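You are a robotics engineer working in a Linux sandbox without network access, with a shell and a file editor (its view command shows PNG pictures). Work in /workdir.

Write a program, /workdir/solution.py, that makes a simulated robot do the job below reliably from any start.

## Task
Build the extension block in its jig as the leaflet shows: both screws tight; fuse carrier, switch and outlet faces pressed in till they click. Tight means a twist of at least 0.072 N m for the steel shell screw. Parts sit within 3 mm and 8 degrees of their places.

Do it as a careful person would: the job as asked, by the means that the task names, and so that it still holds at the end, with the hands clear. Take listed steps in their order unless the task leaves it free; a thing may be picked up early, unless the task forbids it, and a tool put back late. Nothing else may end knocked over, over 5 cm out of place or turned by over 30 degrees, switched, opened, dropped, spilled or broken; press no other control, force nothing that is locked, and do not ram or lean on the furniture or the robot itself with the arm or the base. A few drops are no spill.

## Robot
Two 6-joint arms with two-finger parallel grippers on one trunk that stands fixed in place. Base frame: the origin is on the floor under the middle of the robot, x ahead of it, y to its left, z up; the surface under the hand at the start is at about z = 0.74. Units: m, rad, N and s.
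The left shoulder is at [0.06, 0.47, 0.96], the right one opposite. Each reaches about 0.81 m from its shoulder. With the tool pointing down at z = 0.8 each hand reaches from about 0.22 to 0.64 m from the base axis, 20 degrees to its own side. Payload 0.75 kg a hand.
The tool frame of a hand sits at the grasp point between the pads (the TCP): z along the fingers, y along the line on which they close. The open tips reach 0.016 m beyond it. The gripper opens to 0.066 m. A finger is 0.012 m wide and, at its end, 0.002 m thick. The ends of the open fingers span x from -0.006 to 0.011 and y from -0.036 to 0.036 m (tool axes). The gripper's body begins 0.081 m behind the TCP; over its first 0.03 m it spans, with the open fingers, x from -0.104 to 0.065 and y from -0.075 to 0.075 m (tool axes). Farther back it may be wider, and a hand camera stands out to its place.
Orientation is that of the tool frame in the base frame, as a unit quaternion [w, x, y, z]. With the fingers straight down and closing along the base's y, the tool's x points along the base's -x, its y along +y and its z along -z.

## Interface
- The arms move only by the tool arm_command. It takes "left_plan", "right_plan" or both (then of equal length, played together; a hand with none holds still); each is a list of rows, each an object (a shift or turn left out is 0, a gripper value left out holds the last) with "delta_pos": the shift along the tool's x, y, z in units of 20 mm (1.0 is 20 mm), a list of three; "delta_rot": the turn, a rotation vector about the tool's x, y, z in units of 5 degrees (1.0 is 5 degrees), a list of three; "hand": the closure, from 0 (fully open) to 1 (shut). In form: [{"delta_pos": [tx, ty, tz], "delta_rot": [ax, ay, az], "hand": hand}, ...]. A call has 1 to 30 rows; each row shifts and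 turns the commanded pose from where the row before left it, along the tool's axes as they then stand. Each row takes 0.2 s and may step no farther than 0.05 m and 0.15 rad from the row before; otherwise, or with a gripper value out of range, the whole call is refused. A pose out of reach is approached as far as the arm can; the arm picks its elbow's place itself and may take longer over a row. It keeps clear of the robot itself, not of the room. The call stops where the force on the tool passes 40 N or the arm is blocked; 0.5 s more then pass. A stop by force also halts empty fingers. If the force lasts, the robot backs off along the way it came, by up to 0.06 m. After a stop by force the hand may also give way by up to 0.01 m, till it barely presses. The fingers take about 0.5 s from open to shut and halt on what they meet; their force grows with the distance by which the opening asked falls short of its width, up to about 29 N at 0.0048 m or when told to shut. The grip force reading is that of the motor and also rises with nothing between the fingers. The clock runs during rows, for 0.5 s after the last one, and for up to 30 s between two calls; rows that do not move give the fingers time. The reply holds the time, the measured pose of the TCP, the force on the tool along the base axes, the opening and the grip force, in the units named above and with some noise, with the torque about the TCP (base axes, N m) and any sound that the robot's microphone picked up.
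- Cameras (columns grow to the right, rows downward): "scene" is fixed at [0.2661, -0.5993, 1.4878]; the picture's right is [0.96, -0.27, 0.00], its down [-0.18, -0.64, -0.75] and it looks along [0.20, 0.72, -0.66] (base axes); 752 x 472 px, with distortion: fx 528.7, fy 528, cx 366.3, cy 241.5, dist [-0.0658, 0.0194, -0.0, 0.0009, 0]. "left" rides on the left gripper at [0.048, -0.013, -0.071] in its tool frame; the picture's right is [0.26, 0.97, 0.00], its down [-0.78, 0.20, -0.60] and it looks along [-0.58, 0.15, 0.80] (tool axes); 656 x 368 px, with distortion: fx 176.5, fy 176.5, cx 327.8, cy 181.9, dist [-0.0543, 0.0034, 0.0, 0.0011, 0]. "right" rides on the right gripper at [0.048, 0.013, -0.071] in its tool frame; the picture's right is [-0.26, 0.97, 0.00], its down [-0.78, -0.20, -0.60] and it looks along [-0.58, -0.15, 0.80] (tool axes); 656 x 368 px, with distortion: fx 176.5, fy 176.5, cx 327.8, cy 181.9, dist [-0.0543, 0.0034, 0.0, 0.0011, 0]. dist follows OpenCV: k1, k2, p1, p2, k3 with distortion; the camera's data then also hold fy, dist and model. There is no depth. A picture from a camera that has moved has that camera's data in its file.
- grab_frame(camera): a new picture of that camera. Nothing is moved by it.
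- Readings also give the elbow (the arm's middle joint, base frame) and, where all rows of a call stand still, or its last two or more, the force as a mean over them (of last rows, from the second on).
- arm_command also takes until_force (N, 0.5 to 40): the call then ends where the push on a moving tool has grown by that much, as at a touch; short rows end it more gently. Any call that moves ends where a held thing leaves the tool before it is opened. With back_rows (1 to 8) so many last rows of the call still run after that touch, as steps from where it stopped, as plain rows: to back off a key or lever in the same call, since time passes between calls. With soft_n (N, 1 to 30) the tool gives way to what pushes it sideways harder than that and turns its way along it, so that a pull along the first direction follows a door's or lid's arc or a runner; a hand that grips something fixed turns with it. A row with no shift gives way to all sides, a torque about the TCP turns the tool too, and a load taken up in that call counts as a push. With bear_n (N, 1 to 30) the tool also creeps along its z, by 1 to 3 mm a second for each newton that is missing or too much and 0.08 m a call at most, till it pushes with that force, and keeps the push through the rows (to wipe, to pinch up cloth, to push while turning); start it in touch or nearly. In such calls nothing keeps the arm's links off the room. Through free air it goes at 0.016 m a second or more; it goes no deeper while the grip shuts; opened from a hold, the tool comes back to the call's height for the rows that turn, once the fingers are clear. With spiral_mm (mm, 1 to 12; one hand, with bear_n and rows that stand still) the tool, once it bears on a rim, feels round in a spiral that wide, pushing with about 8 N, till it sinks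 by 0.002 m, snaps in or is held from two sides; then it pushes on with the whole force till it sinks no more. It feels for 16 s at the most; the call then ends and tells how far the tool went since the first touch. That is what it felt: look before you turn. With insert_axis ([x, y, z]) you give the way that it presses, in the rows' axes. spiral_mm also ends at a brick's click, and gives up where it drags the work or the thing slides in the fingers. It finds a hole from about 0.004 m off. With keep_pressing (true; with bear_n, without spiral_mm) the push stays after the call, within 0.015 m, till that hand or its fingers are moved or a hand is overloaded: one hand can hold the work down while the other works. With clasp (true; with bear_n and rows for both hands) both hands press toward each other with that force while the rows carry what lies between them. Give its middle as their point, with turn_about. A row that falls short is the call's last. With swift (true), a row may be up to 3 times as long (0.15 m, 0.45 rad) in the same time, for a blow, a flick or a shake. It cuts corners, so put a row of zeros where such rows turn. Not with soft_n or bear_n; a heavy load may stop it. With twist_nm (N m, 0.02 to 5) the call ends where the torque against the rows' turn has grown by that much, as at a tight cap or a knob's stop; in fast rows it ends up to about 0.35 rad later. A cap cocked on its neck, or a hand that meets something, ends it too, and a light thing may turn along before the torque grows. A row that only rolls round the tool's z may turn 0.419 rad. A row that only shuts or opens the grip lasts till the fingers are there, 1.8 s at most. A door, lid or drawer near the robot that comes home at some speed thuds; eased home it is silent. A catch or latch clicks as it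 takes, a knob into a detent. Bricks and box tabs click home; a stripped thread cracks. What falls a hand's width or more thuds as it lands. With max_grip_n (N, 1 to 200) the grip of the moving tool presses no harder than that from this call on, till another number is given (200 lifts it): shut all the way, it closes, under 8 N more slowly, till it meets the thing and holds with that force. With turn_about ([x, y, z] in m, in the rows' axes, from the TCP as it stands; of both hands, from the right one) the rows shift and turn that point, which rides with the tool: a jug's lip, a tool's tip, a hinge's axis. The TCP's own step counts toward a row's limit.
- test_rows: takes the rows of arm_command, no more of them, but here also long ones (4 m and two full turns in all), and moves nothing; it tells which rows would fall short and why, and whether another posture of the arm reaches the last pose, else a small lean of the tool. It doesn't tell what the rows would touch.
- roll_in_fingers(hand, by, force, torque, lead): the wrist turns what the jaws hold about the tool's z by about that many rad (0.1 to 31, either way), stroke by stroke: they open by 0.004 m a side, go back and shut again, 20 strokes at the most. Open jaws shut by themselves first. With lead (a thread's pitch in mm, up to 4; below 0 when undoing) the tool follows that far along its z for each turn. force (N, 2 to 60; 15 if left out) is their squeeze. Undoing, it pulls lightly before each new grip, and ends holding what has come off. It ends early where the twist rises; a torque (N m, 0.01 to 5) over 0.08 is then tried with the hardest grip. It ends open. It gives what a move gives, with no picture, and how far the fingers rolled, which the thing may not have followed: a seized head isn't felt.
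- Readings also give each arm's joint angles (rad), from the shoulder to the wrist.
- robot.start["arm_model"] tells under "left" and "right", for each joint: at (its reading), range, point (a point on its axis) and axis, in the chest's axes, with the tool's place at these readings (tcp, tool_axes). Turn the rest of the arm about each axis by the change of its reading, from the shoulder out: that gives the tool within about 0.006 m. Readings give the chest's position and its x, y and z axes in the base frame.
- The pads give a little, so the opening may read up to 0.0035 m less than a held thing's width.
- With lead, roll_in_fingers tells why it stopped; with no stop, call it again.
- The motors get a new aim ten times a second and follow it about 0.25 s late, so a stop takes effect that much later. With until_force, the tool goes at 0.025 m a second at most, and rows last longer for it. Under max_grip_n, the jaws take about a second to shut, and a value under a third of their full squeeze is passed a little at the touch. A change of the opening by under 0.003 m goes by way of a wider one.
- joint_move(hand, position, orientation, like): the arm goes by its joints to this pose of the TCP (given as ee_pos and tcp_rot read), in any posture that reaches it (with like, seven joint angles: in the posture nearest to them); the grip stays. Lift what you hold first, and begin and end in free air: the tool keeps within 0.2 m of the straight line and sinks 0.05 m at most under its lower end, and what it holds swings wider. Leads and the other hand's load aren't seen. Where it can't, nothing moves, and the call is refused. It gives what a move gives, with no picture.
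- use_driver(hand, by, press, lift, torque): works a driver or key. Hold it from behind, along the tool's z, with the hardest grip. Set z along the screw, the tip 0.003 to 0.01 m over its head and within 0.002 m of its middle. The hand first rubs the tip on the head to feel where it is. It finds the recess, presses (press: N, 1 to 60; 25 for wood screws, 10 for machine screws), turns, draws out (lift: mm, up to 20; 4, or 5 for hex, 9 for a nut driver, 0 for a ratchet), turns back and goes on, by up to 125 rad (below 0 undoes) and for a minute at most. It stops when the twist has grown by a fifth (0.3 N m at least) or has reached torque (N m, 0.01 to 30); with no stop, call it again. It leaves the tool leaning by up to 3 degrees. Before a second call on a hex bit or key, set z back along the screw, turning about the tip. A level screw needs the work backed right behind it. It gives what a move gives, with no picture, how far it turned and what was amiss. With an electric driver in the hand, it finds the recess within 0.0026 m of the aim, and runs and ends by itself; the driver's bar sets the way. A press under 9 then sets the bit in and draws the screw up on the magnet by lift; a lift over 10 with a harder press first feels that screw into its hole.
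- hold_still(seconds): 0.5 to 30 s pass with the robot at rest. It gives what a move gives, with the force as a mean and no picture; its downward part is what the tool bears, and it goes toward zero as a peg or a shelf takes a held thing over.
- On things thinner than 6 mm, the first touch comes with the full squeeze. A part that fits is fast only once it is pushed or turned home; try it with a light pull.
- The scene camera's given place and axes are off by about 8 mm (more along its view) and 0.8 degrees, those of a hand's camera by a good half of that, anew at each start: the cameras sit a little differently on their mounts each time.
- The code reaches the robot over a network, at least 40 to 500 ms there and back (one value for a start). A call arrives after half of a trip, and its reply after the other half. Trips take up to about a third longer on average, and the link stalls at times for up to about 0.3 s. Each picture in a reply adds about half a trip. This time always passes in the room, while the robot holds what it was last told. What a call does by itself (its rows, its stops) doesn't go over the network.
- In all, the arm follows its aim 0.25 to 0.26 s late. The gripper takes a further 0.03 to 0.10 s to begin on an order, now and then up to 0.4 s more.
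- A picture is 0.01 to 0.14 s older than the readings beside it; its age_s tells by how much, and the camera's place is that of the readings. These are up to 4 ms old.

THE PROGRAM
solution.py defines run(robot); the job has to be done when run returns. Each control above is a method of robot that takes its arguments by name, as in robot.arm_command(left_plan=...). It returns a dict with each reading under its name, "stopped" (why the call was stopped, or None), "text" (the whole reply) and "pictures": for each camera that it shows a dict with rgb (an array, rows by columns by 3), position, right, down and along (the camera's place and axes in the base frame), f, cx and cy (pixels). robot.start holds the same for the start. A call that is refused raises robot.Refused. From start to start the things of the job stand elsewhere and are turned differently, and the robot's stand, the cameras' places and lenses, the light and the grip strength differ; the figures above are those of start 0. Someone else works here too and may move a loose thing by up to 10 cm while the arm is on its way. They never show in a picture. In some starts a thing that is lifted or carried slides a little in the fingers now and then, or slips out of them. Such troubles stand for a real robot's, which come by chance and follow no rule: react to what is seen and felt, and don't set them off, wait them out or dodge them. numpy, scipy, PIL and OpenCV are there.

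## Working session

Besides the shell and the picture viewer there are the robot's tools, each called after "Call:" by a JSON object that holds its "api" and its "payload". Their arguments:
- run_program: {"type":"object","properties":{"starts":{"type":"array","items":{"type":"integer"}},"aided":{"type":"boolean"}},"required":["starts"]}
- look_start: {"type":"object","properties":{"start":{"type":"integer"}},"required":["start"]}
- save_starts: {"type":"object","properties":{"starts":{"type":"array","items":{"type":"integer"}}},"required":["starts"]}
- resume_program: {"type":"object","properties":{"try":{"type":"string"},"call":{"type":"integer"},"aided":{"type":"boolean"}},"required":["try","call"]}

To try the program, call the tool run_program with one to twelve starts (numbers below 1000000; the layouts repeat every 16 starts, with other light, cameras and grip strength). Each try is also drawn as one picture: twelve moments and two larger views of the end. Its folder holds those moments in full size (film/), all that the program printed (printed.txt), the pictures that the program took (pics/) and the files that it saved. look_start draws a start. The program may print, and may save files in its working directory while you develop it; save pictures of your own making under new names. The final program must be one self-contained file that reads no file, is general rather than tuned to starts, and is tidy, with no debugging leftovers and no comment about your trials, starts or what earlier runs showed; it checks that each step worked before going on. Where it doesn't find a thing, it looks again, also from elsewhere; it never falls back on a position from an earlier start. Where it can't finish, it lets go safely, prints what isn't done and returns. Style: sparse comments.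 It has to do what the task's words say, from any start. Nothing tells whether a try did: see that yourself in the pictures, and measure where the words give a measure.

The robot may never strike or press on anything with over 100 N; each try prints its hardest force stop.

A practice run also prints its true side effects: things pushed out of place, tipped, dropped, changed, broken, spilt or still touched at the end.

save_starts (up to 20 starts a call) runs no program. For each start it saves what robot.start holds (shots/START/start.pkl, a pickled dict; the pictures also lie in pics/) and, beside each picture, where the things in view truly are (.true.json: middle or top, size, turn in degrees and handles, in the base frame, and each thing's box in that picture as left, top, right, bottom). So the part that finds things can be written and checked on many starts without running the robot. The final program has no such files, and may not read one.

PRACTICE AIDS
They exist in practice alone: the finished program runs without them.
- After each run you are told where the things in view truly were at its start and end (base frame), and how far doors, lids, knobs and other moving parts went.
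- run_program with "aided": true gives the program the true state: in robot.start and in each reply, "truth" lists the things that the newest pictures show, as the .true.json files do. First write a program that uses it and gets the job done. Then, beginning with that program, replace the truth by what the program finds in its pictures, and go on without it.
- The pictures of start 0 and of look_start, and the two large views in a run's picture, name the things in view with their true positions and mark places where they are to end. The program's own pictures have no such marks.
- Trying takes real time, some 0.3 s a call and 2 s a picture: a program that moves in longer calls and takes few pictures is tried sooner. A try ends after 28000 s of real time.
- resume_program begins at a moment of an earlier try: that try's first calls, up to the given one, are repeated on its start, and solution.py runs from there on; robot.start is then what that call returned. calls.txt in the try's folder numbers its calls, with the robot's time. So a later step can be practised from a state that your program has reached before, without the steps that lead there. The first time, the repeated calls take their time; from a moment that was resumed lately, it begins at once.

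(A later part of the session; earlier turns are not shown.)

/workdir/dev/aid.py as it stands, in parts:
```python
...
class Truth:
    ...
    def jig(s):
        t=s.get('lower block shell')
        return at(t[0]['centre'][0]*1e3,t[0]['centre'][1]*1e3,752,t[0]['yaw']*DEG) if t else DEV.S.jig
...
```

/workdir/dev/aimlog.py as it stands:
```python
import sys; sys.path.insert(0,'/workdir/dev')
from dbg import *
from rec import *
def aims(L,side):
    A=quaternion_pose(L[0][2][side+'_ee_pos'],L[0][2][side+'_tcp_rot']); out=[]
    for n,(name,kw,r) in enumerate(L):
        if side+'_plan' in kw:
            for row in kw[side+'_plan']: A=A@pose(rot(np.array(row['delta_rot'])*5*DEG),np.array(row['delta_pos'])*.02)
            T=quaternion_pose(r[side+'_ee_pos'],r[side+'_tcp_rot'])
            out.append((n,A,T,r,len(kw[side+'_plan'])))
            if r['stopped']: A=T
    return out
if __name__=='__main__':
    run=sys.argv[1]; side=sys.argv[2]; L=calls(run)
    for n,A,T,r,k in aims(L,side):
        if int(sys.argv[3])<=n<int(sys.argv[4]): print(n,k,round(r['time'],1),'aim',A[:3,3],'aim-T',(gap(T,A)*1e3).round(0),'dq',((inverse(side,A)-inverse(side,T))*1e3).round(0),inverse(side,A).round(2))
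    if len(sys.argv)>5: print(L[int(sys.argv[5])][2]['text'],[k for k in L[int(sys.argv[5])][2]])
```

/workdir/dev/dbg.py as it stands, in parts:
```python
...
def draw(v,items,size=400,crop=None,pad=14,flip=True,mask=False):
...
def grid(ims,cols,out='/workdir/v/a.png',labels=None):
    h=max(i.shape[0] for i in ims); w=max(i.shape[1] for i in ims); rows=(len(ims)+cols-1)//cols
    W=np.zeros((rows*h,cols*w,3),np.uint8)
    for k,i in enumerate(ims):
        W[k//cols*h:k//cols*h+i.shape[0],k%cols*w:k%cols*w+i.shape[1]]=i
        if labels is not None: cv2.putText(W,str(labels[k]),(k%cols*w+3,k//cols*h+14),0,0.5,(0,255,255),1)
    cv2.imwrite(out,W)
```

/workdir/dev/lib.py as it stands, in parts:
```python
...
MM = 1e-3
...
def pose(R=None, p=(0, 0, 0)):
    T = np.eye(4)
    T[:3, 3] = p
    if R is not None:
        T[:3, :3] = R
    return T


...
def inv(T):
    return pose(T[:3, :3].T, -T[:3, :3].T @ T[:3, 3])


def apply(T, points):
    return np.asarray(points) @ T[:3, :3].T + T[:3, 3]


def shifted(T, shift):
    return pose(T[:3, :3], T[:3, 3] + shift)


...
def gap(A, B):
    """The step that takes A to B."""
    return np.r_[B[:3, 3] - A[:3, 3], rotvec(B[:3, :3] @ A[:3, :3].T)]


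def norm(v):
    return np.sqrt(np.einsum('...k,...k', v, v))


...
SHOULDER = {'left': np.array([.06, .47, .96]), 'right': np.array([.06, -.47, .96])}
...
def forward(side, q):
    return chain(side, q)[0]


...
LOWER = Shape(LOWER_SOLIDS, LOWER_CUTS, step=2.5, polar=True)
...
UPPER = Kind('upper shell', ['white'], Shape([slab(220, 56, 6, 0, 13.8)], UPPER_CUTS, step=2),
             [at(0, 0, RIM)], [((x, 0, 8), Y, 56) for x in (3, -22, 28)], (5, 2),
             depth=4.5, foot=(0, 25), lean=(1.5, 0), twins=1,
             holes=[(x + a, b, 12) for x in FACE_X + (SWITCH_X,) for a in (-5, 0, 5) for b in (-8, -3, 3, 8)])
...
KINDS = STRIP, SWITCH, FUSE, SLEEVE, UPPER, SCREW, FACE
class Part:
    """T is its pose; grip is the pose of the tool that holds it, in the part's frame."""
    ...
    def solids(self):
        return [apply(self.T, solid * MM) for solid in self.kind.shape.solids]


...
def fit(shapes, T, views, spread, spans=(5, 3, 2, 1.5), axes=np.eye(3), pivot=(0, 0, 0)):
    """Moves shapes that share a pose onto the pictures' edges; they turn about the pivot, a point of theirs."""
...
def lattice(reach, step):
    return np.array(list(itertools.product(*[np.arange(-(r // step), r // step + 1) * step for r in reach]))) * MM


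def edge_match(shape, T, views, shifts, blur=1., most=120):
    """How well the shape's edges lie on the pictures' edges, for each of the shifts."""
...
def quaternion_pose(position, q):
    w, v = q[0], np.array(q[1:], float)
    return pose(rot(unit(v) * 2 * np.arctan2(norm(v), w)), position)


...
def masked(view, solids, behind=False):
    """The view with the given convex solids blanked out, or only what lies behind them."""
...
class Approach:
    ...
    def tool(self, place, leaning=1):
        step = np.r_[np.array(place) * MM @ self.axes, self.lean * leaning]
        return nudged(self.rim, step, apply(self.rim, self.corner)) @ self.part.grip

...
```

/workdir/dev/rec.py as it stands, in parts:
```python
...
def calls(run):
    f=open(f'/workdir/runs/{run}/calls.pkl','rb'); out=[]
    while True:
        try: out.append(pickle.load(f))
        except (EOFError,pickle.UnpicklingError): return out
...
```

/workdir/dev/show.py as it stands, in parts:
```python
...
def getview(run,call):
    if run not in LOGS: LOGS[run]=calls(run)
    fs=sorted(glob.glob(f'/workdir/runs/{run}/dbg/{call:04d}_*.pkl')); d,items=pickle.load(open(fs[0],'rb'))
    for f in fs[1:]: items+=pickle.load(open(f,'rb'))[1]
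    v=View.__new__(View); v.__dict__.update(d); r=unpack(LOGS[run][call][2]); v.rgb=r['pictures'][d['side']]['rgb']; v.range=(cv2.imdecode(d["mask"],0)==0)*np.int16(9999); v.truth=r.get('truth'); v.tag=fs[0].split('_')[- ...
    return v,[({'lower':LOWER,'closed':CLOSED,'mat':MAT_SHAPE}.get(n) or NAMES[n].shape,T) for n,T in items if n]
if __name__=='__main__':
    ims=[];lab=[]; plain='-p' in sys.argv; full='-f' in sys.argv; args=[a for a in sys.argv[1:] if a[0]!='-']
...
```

View /workdir/v/a.png

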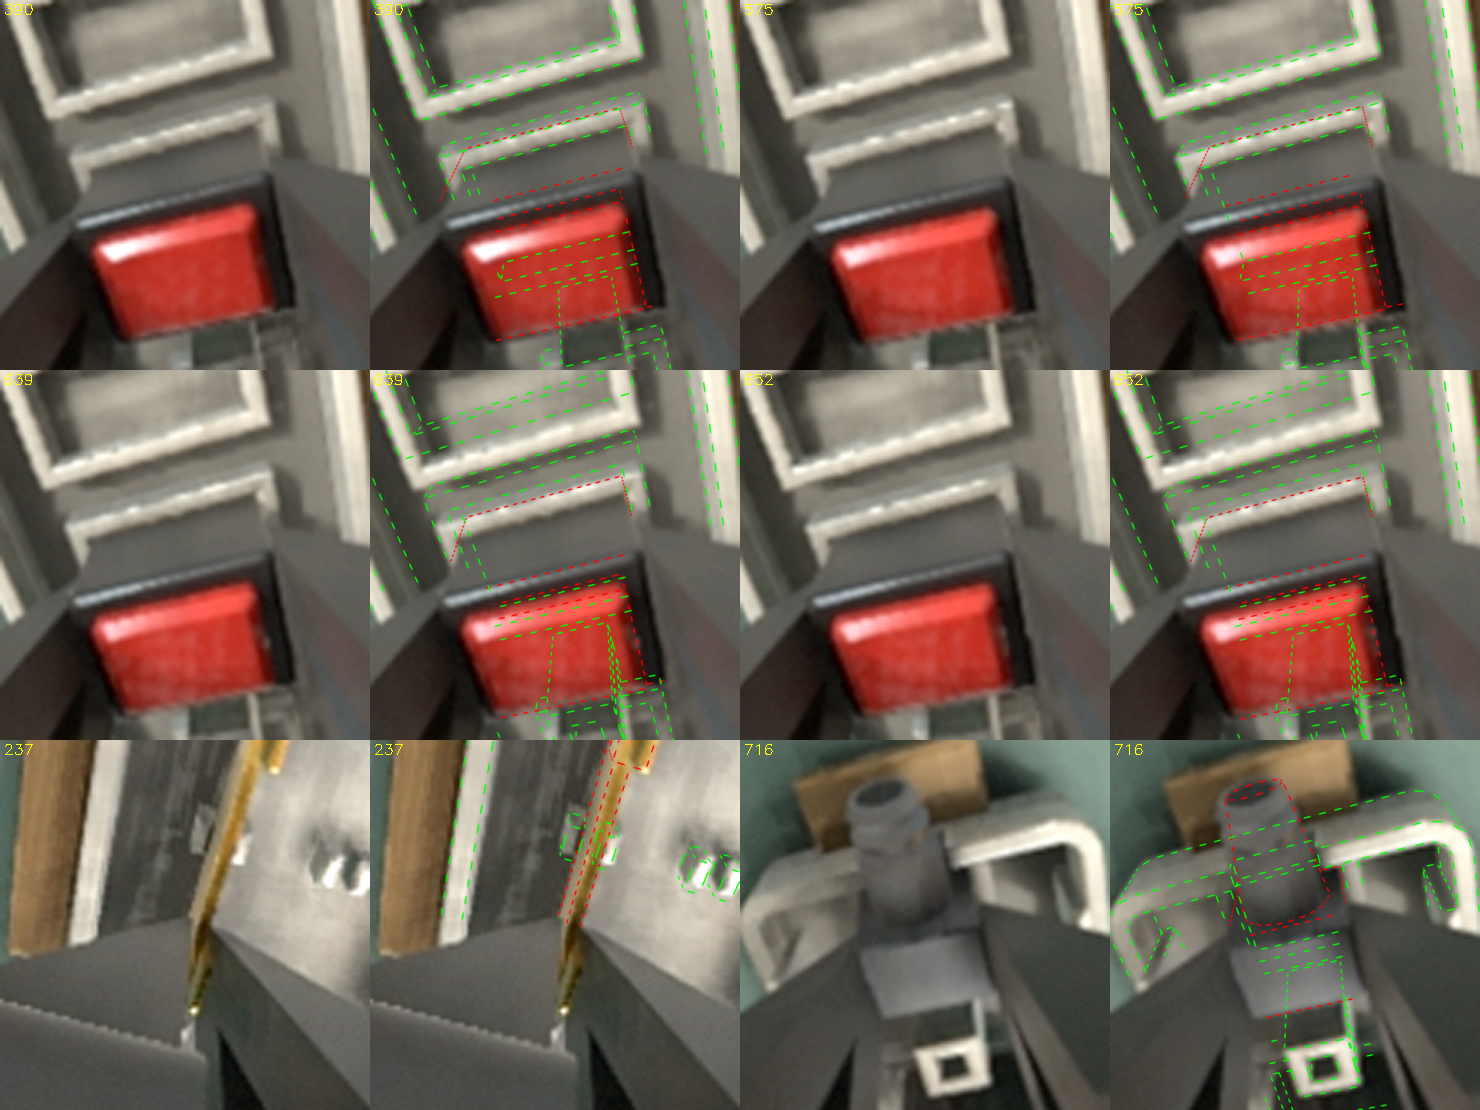

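```bash
cd /workdir/dev; cat > v1.py <<'E'
from show import *
KN={k.name:k for k in KINDS}
def clear_view(v):
    P=[Part(KN[n],T) for n,T,seated in v.parts]
    for p,(n,T,s) in zip(P,v.parts): p.T=T
    if v.held:
        k=KN[v.held[0]]; T=v.tool@inv(v.held[1]); p=min([p for p in P if p.kind is k],key=lambda p:norm((p.T-T)[:3,3])); p.T=T
    return masked(v,[s for p,(n,T,seated) in zip(P,v.parts) if p.kind is not UPPER or not seated for s in p.solids()])
def refit(v,shape=LOWER,spread=(2,2,2,.6,.6,.6),search=True):
    c=[clear_view(v)]; T=v.jig; pivot=apply(inv(T),apply(v.tool,[0,0,.02]))
    if search:
        sh=lattice((6,6,2),1); m=edge_match(shape,T,c,sh,1.,200); T=shifted(T,sh[m.argmax()])
    f=fit([shape],T,c,spread,(3,2,1.5,1.5,1.2),pivot=pivot); f.d=gap(v.jig@pose(p=pivot),f.T@pose(p=pivot)); f.d[:3]=f.d[:3]@v.jig[:3,:3]; f.d[3:]=f.d[3:]@v.jig[:3,:3]; return f
if __name__=='__main__':
    run=sys.argv[1]; ims=[]
    for c in map(int,sys.argv[2:]):
        v,_=getview(run,c); t=time.time(); f=refit(v); print(c,round(f.score,2),int(f.count),(f.d*1e3).round(1),round(time.time()-t,2))
        ims.append(draw(v,[(LOWER,f.T)],740,[235,20,420,205],flip=False))
    grid(ims[:4],2)
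E
python3 v1.py 012_start5 237 652 716 50 62 74 92 100 117 390 575 639 729 746
```

```text
237 0.47 225 [-0.  -0.  -0.1 -1.2 -1.6  0.3] 0.16
652 0.45 467 [ 4.7  0.  -0.3 -1.3  4.8  0.1] 0.2
716 0.49 321 [-0.   0.  -0.1 -8.   1.9 -0.2] 0.2
50 0.44 239 [-1.1 -0.1 -0.3 -1.2 -7.6  4.2] 0.14
62 0.44 238 [-1.2 -0.1 -0.2 -3.8 -0.8  0.9] 0.14
74 0.45 256 [-1.3 -0.  -0.2 -2.7 -2.3  1.3] 0.14
92 0.41 241 [-1.2 -0.1 -0.2 -2.7 -2.   1.9] 0.13
100 0.43 239 [-0.9 -0.  -0.2 -4.2  0.2 -0.3] 0.13
117 0.43 237 [-1.  -0.  -0.1 -3.1 -1.2  1. ] 0.13
390 0.46 440 [-0.   0.   0.  -0.8 -1.8  0.4] 0.18
575 0.46 452 [-0.  -0.  -0.   0.6 -0.2 -0.1] 0.18
639 0.45 463 [  4.5  -0.   -0.3 -12.5   3.    0.4] 0.18
729 0.51 319 [ -0.    0.   -0.2 -13.9   2.1  -0.5] 0.19
746 0.5 330 [ -0.1   0.   -0.4 -15.7   3.2  -1.3] 0.19
```

View /workdir/v/a.png

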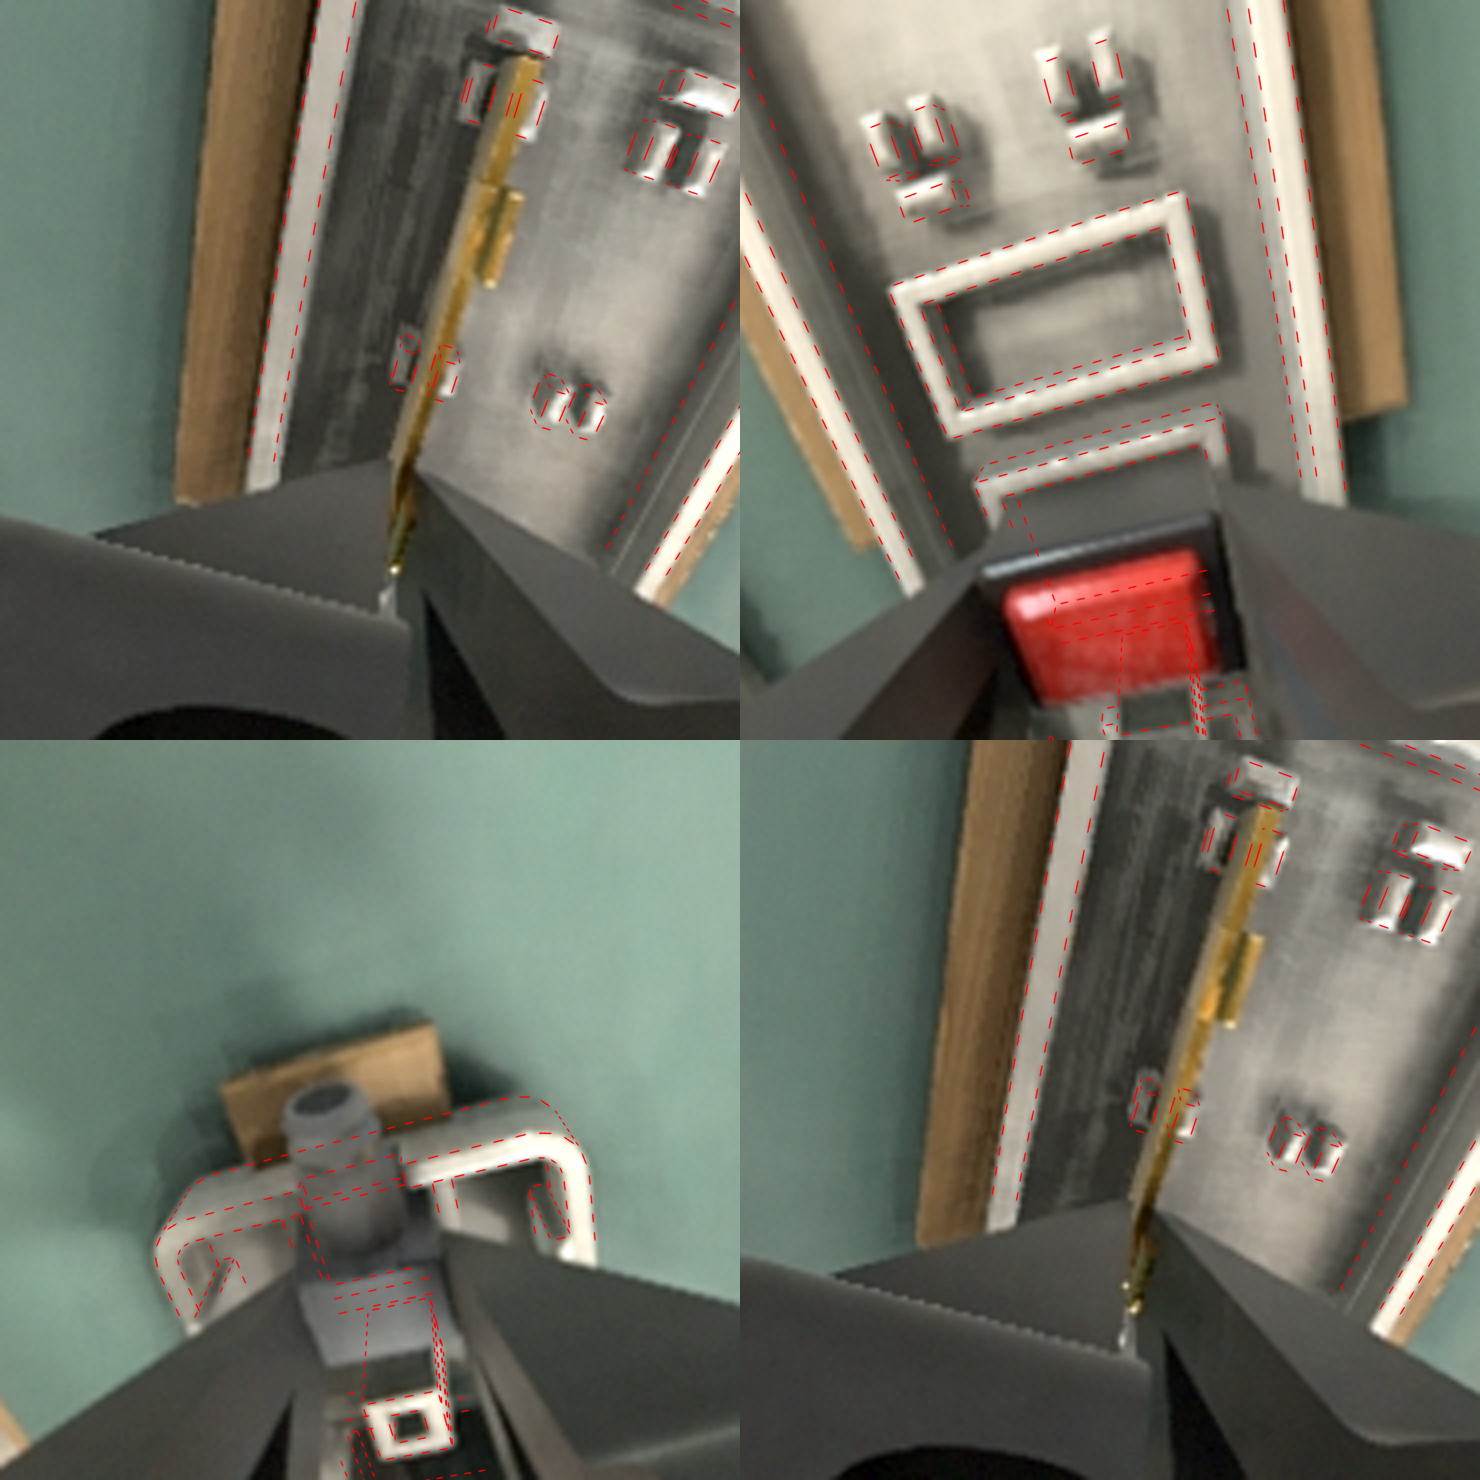

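```bash
cd /workdir/dev; cat > /tmp/kf.py <<'E'
import sys; sys.path.insert(0,'/workdir/dev')
from aimlog import *
import lib
from scipy.optimize import least_squares
np.set_printoptions(precision=3,suppress=True,linewidth=200)
for run in ('011_start5','011_start2'):
  L=calls(run)
  for side in SHOULDER:
    s=np.array([-1,1,1,-1,1,-1]) if side=='left' else np.ones(6)
    R=[(quaternion_pose(r[side+'_ee_pos'],r[side+'_tcp_rot']),np.array(r[side+'_joint angles'])[[0,1,3,4,5,6]]*s) for n,(a,kw,r) in enumerate(L) if side+'_plan' in kw and len(kw[side+'_plan'])>7][:250]
    S0=SHOULDER[side].copy()
    def res(x):
        lib.UPPER_ARM=np.array([.06+x[0]*MM,0,.3]); lib.FOREARM=.3+x[1]*MM; lib.HAND=.2+x[2]*MM; SHOULDER[side]=S0+np.array([0,0,x[3]])*MM
        return np.array([gap(forward(side,q),T)*[3,3,3,1,1,1] for T,q in R]).ravel()*1e3
    f=least_squares(res,np.zeros(4),diff_step=1e-3); print(run,side,len(R),f.x,f.fun.reshape(-1,6).mean(0)/[3,3,3,1,1,1],f.fun.reshape(-1,6).std(0)/[3,3,3,1,1,1]); SHOULDER[side]=S0
    j=np.array([q for T,q in R]); print('  grid',[max((round(abs(np.exp(2j*np.pi*j[:,k]/st).mean()),2),round(st*1e3,4)) for st in np.arange(1.2e-3,2e-3,2e-7)) for k in (0,1,4)])
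E
python3 /tmp/kf.py
```

```text
011_start5 left 223 [-0.428 -0.026 -0.244 -0.021] [-0.02  -0.019 -0.    -0.    -0.179  0.61 ] [0.309 0.277 0.347 1.227 1.192 1.216]
  grid [(np.float64(0.5), np.float64(1.7454)), (np.float64(0.5), np.float64(1.7452)), (np.float64(0.59), np.float64(1.7454))]
011_start5 right 81 [-0.532  0.11  -0.177  0.048] [-0.024  0.041  0.     0.137  0.019 -0.718] [0.3   0.288 0.318 1.163 1.401 1.   ]
  grid [(np.float64(0.55), np.float64(1.7456)), (np.float64(0.59), np.float64(1.7454)), (np.float64(0.56), np.float64(1.7452))]
011_start2 left 207 [-0.454  0.006 -0.278 -0.023] [-0.016 -0.027 -0.    -0.1   -0.036  0.659] [0.306 0.299 0.33  1.263 1.312 1.201]
  grid [(np.float64(0.55), np.float64(1.7454)), (np.float64(0.58), np.float64(1.7454)), (np.float64(0.54), np.float64(1.7454))]
011_start2 right 188 [-0.473  0.046 -0.228  0.046] [-0.016 -0.005 -0.    -0.038 -0.093 -0.604] [0.285 0.255 0.301 1.209 1.209 1.312]
  grid [(np.float64(0.54), np.float64(1.7454)), (np.float64(0.56), np.float64(1.7452)), (np.float64(0.53), np.float64(1.7454))]
```

```bash
cd /workdir; ls; wc -l src/*.py dev/*.py; ls runs
```

```text
dev
pics
runs
shots
solution.py
src
src_old_010
start0
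v
   145 src/00_geometry.py
   147 src/10_shapes.py
    93 src/15_parts.py
   186 src/20_vision.py
    73 src/30_room.py
   221 src/40_arm.py
   192 src/50_survey.py
   317 src/55_finding.py
   243 src/60_handling.py
   113 src/70_board.py
    68 src/80_assembly.py
     8 dev/a1.py
     4 dev/a2.py
    11 dev/a3.py
     4 dev/a4.py
     6 dev/a5.py
     7 dev/a6.py
     9 dev/a7.py
    16 dev/a8.py
     5 dev/a9.py
    66 dev/aid.py
    17 dev/aimlog.py
    62 dev/ba.py
     6 dev/build.py
    33 dev/c1.py
    21 dev/cam.py
    16 dev/crop.py
    24 dev/d1.py
    12 dev/d2.py
    31 dev/dbg.py
    72 dev/dry.py
    12 dev/exp1.py
    46 dev/exp2.py
    54 dev/exp3.py
   106 dev/exp4.py
    86 dev/exp5.py
    96 dev/exp6.py
    56 dev/f1.py
    15 dev/f2.py
     6 dev/f3.py
    11 dev/f4.py
   152 dev/fitlib.py
    23 dev/g1.py
    14 dev/g2.py
    16 dev/g3.py
    20 dev/h1.py
    35 dev/h2.py
    10 dev/h3.py
    38 dev/h4.py
    14 dev/h5.py
    55 dev/h6.py
    17 dev/j1.py
    11 dev/j2.py
    21 dev/k1.py
    17 dev/k2.py
    25 dev/k3.py
     9 dev/k4.py
    25 dev/k5.py
     8 dev/k6.py
    15 dev/k7.py
    86 dev/kin.py
  1796 dev/lib.py
    22 dev/m1.py
     8 dev/m2.py
     6 dev/m3.py
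    28 dev/m4.py
    15 dev/m5.py
    11 dev/m6.py
    29 dev/mkdata.py
    18 dev/models.py
    19 dev/mont.py
     9 dev/qlog.py
    35 dev/rec.py
    13 dev/s1.py
    16 dev/show.py
    14 dev/t1.py
    16 dev/t2.py
     4 dev/t3.py
    21 dev/t4.py
    19 dev/v1.py
  5426 total
002_start1
003_start0
004_start14
004_start9
005_start13
005_start14
005_start2
006_start0
006_start14
006_start2
006_start9
007_start0
007_start11
007_start2
007_start3
007_start7
007_start9
008_start0
008_start1
008_start10
008_start11
008_start2
008_start3
008_start5
008_start9
009_start1
009_start10
009_start3
009_start5
010_start14
010_start2
010_start4
010_start5
011_start12
011_start13
011_start15
011_start2
011_start5
011_start6
011_start8
012_start5
```

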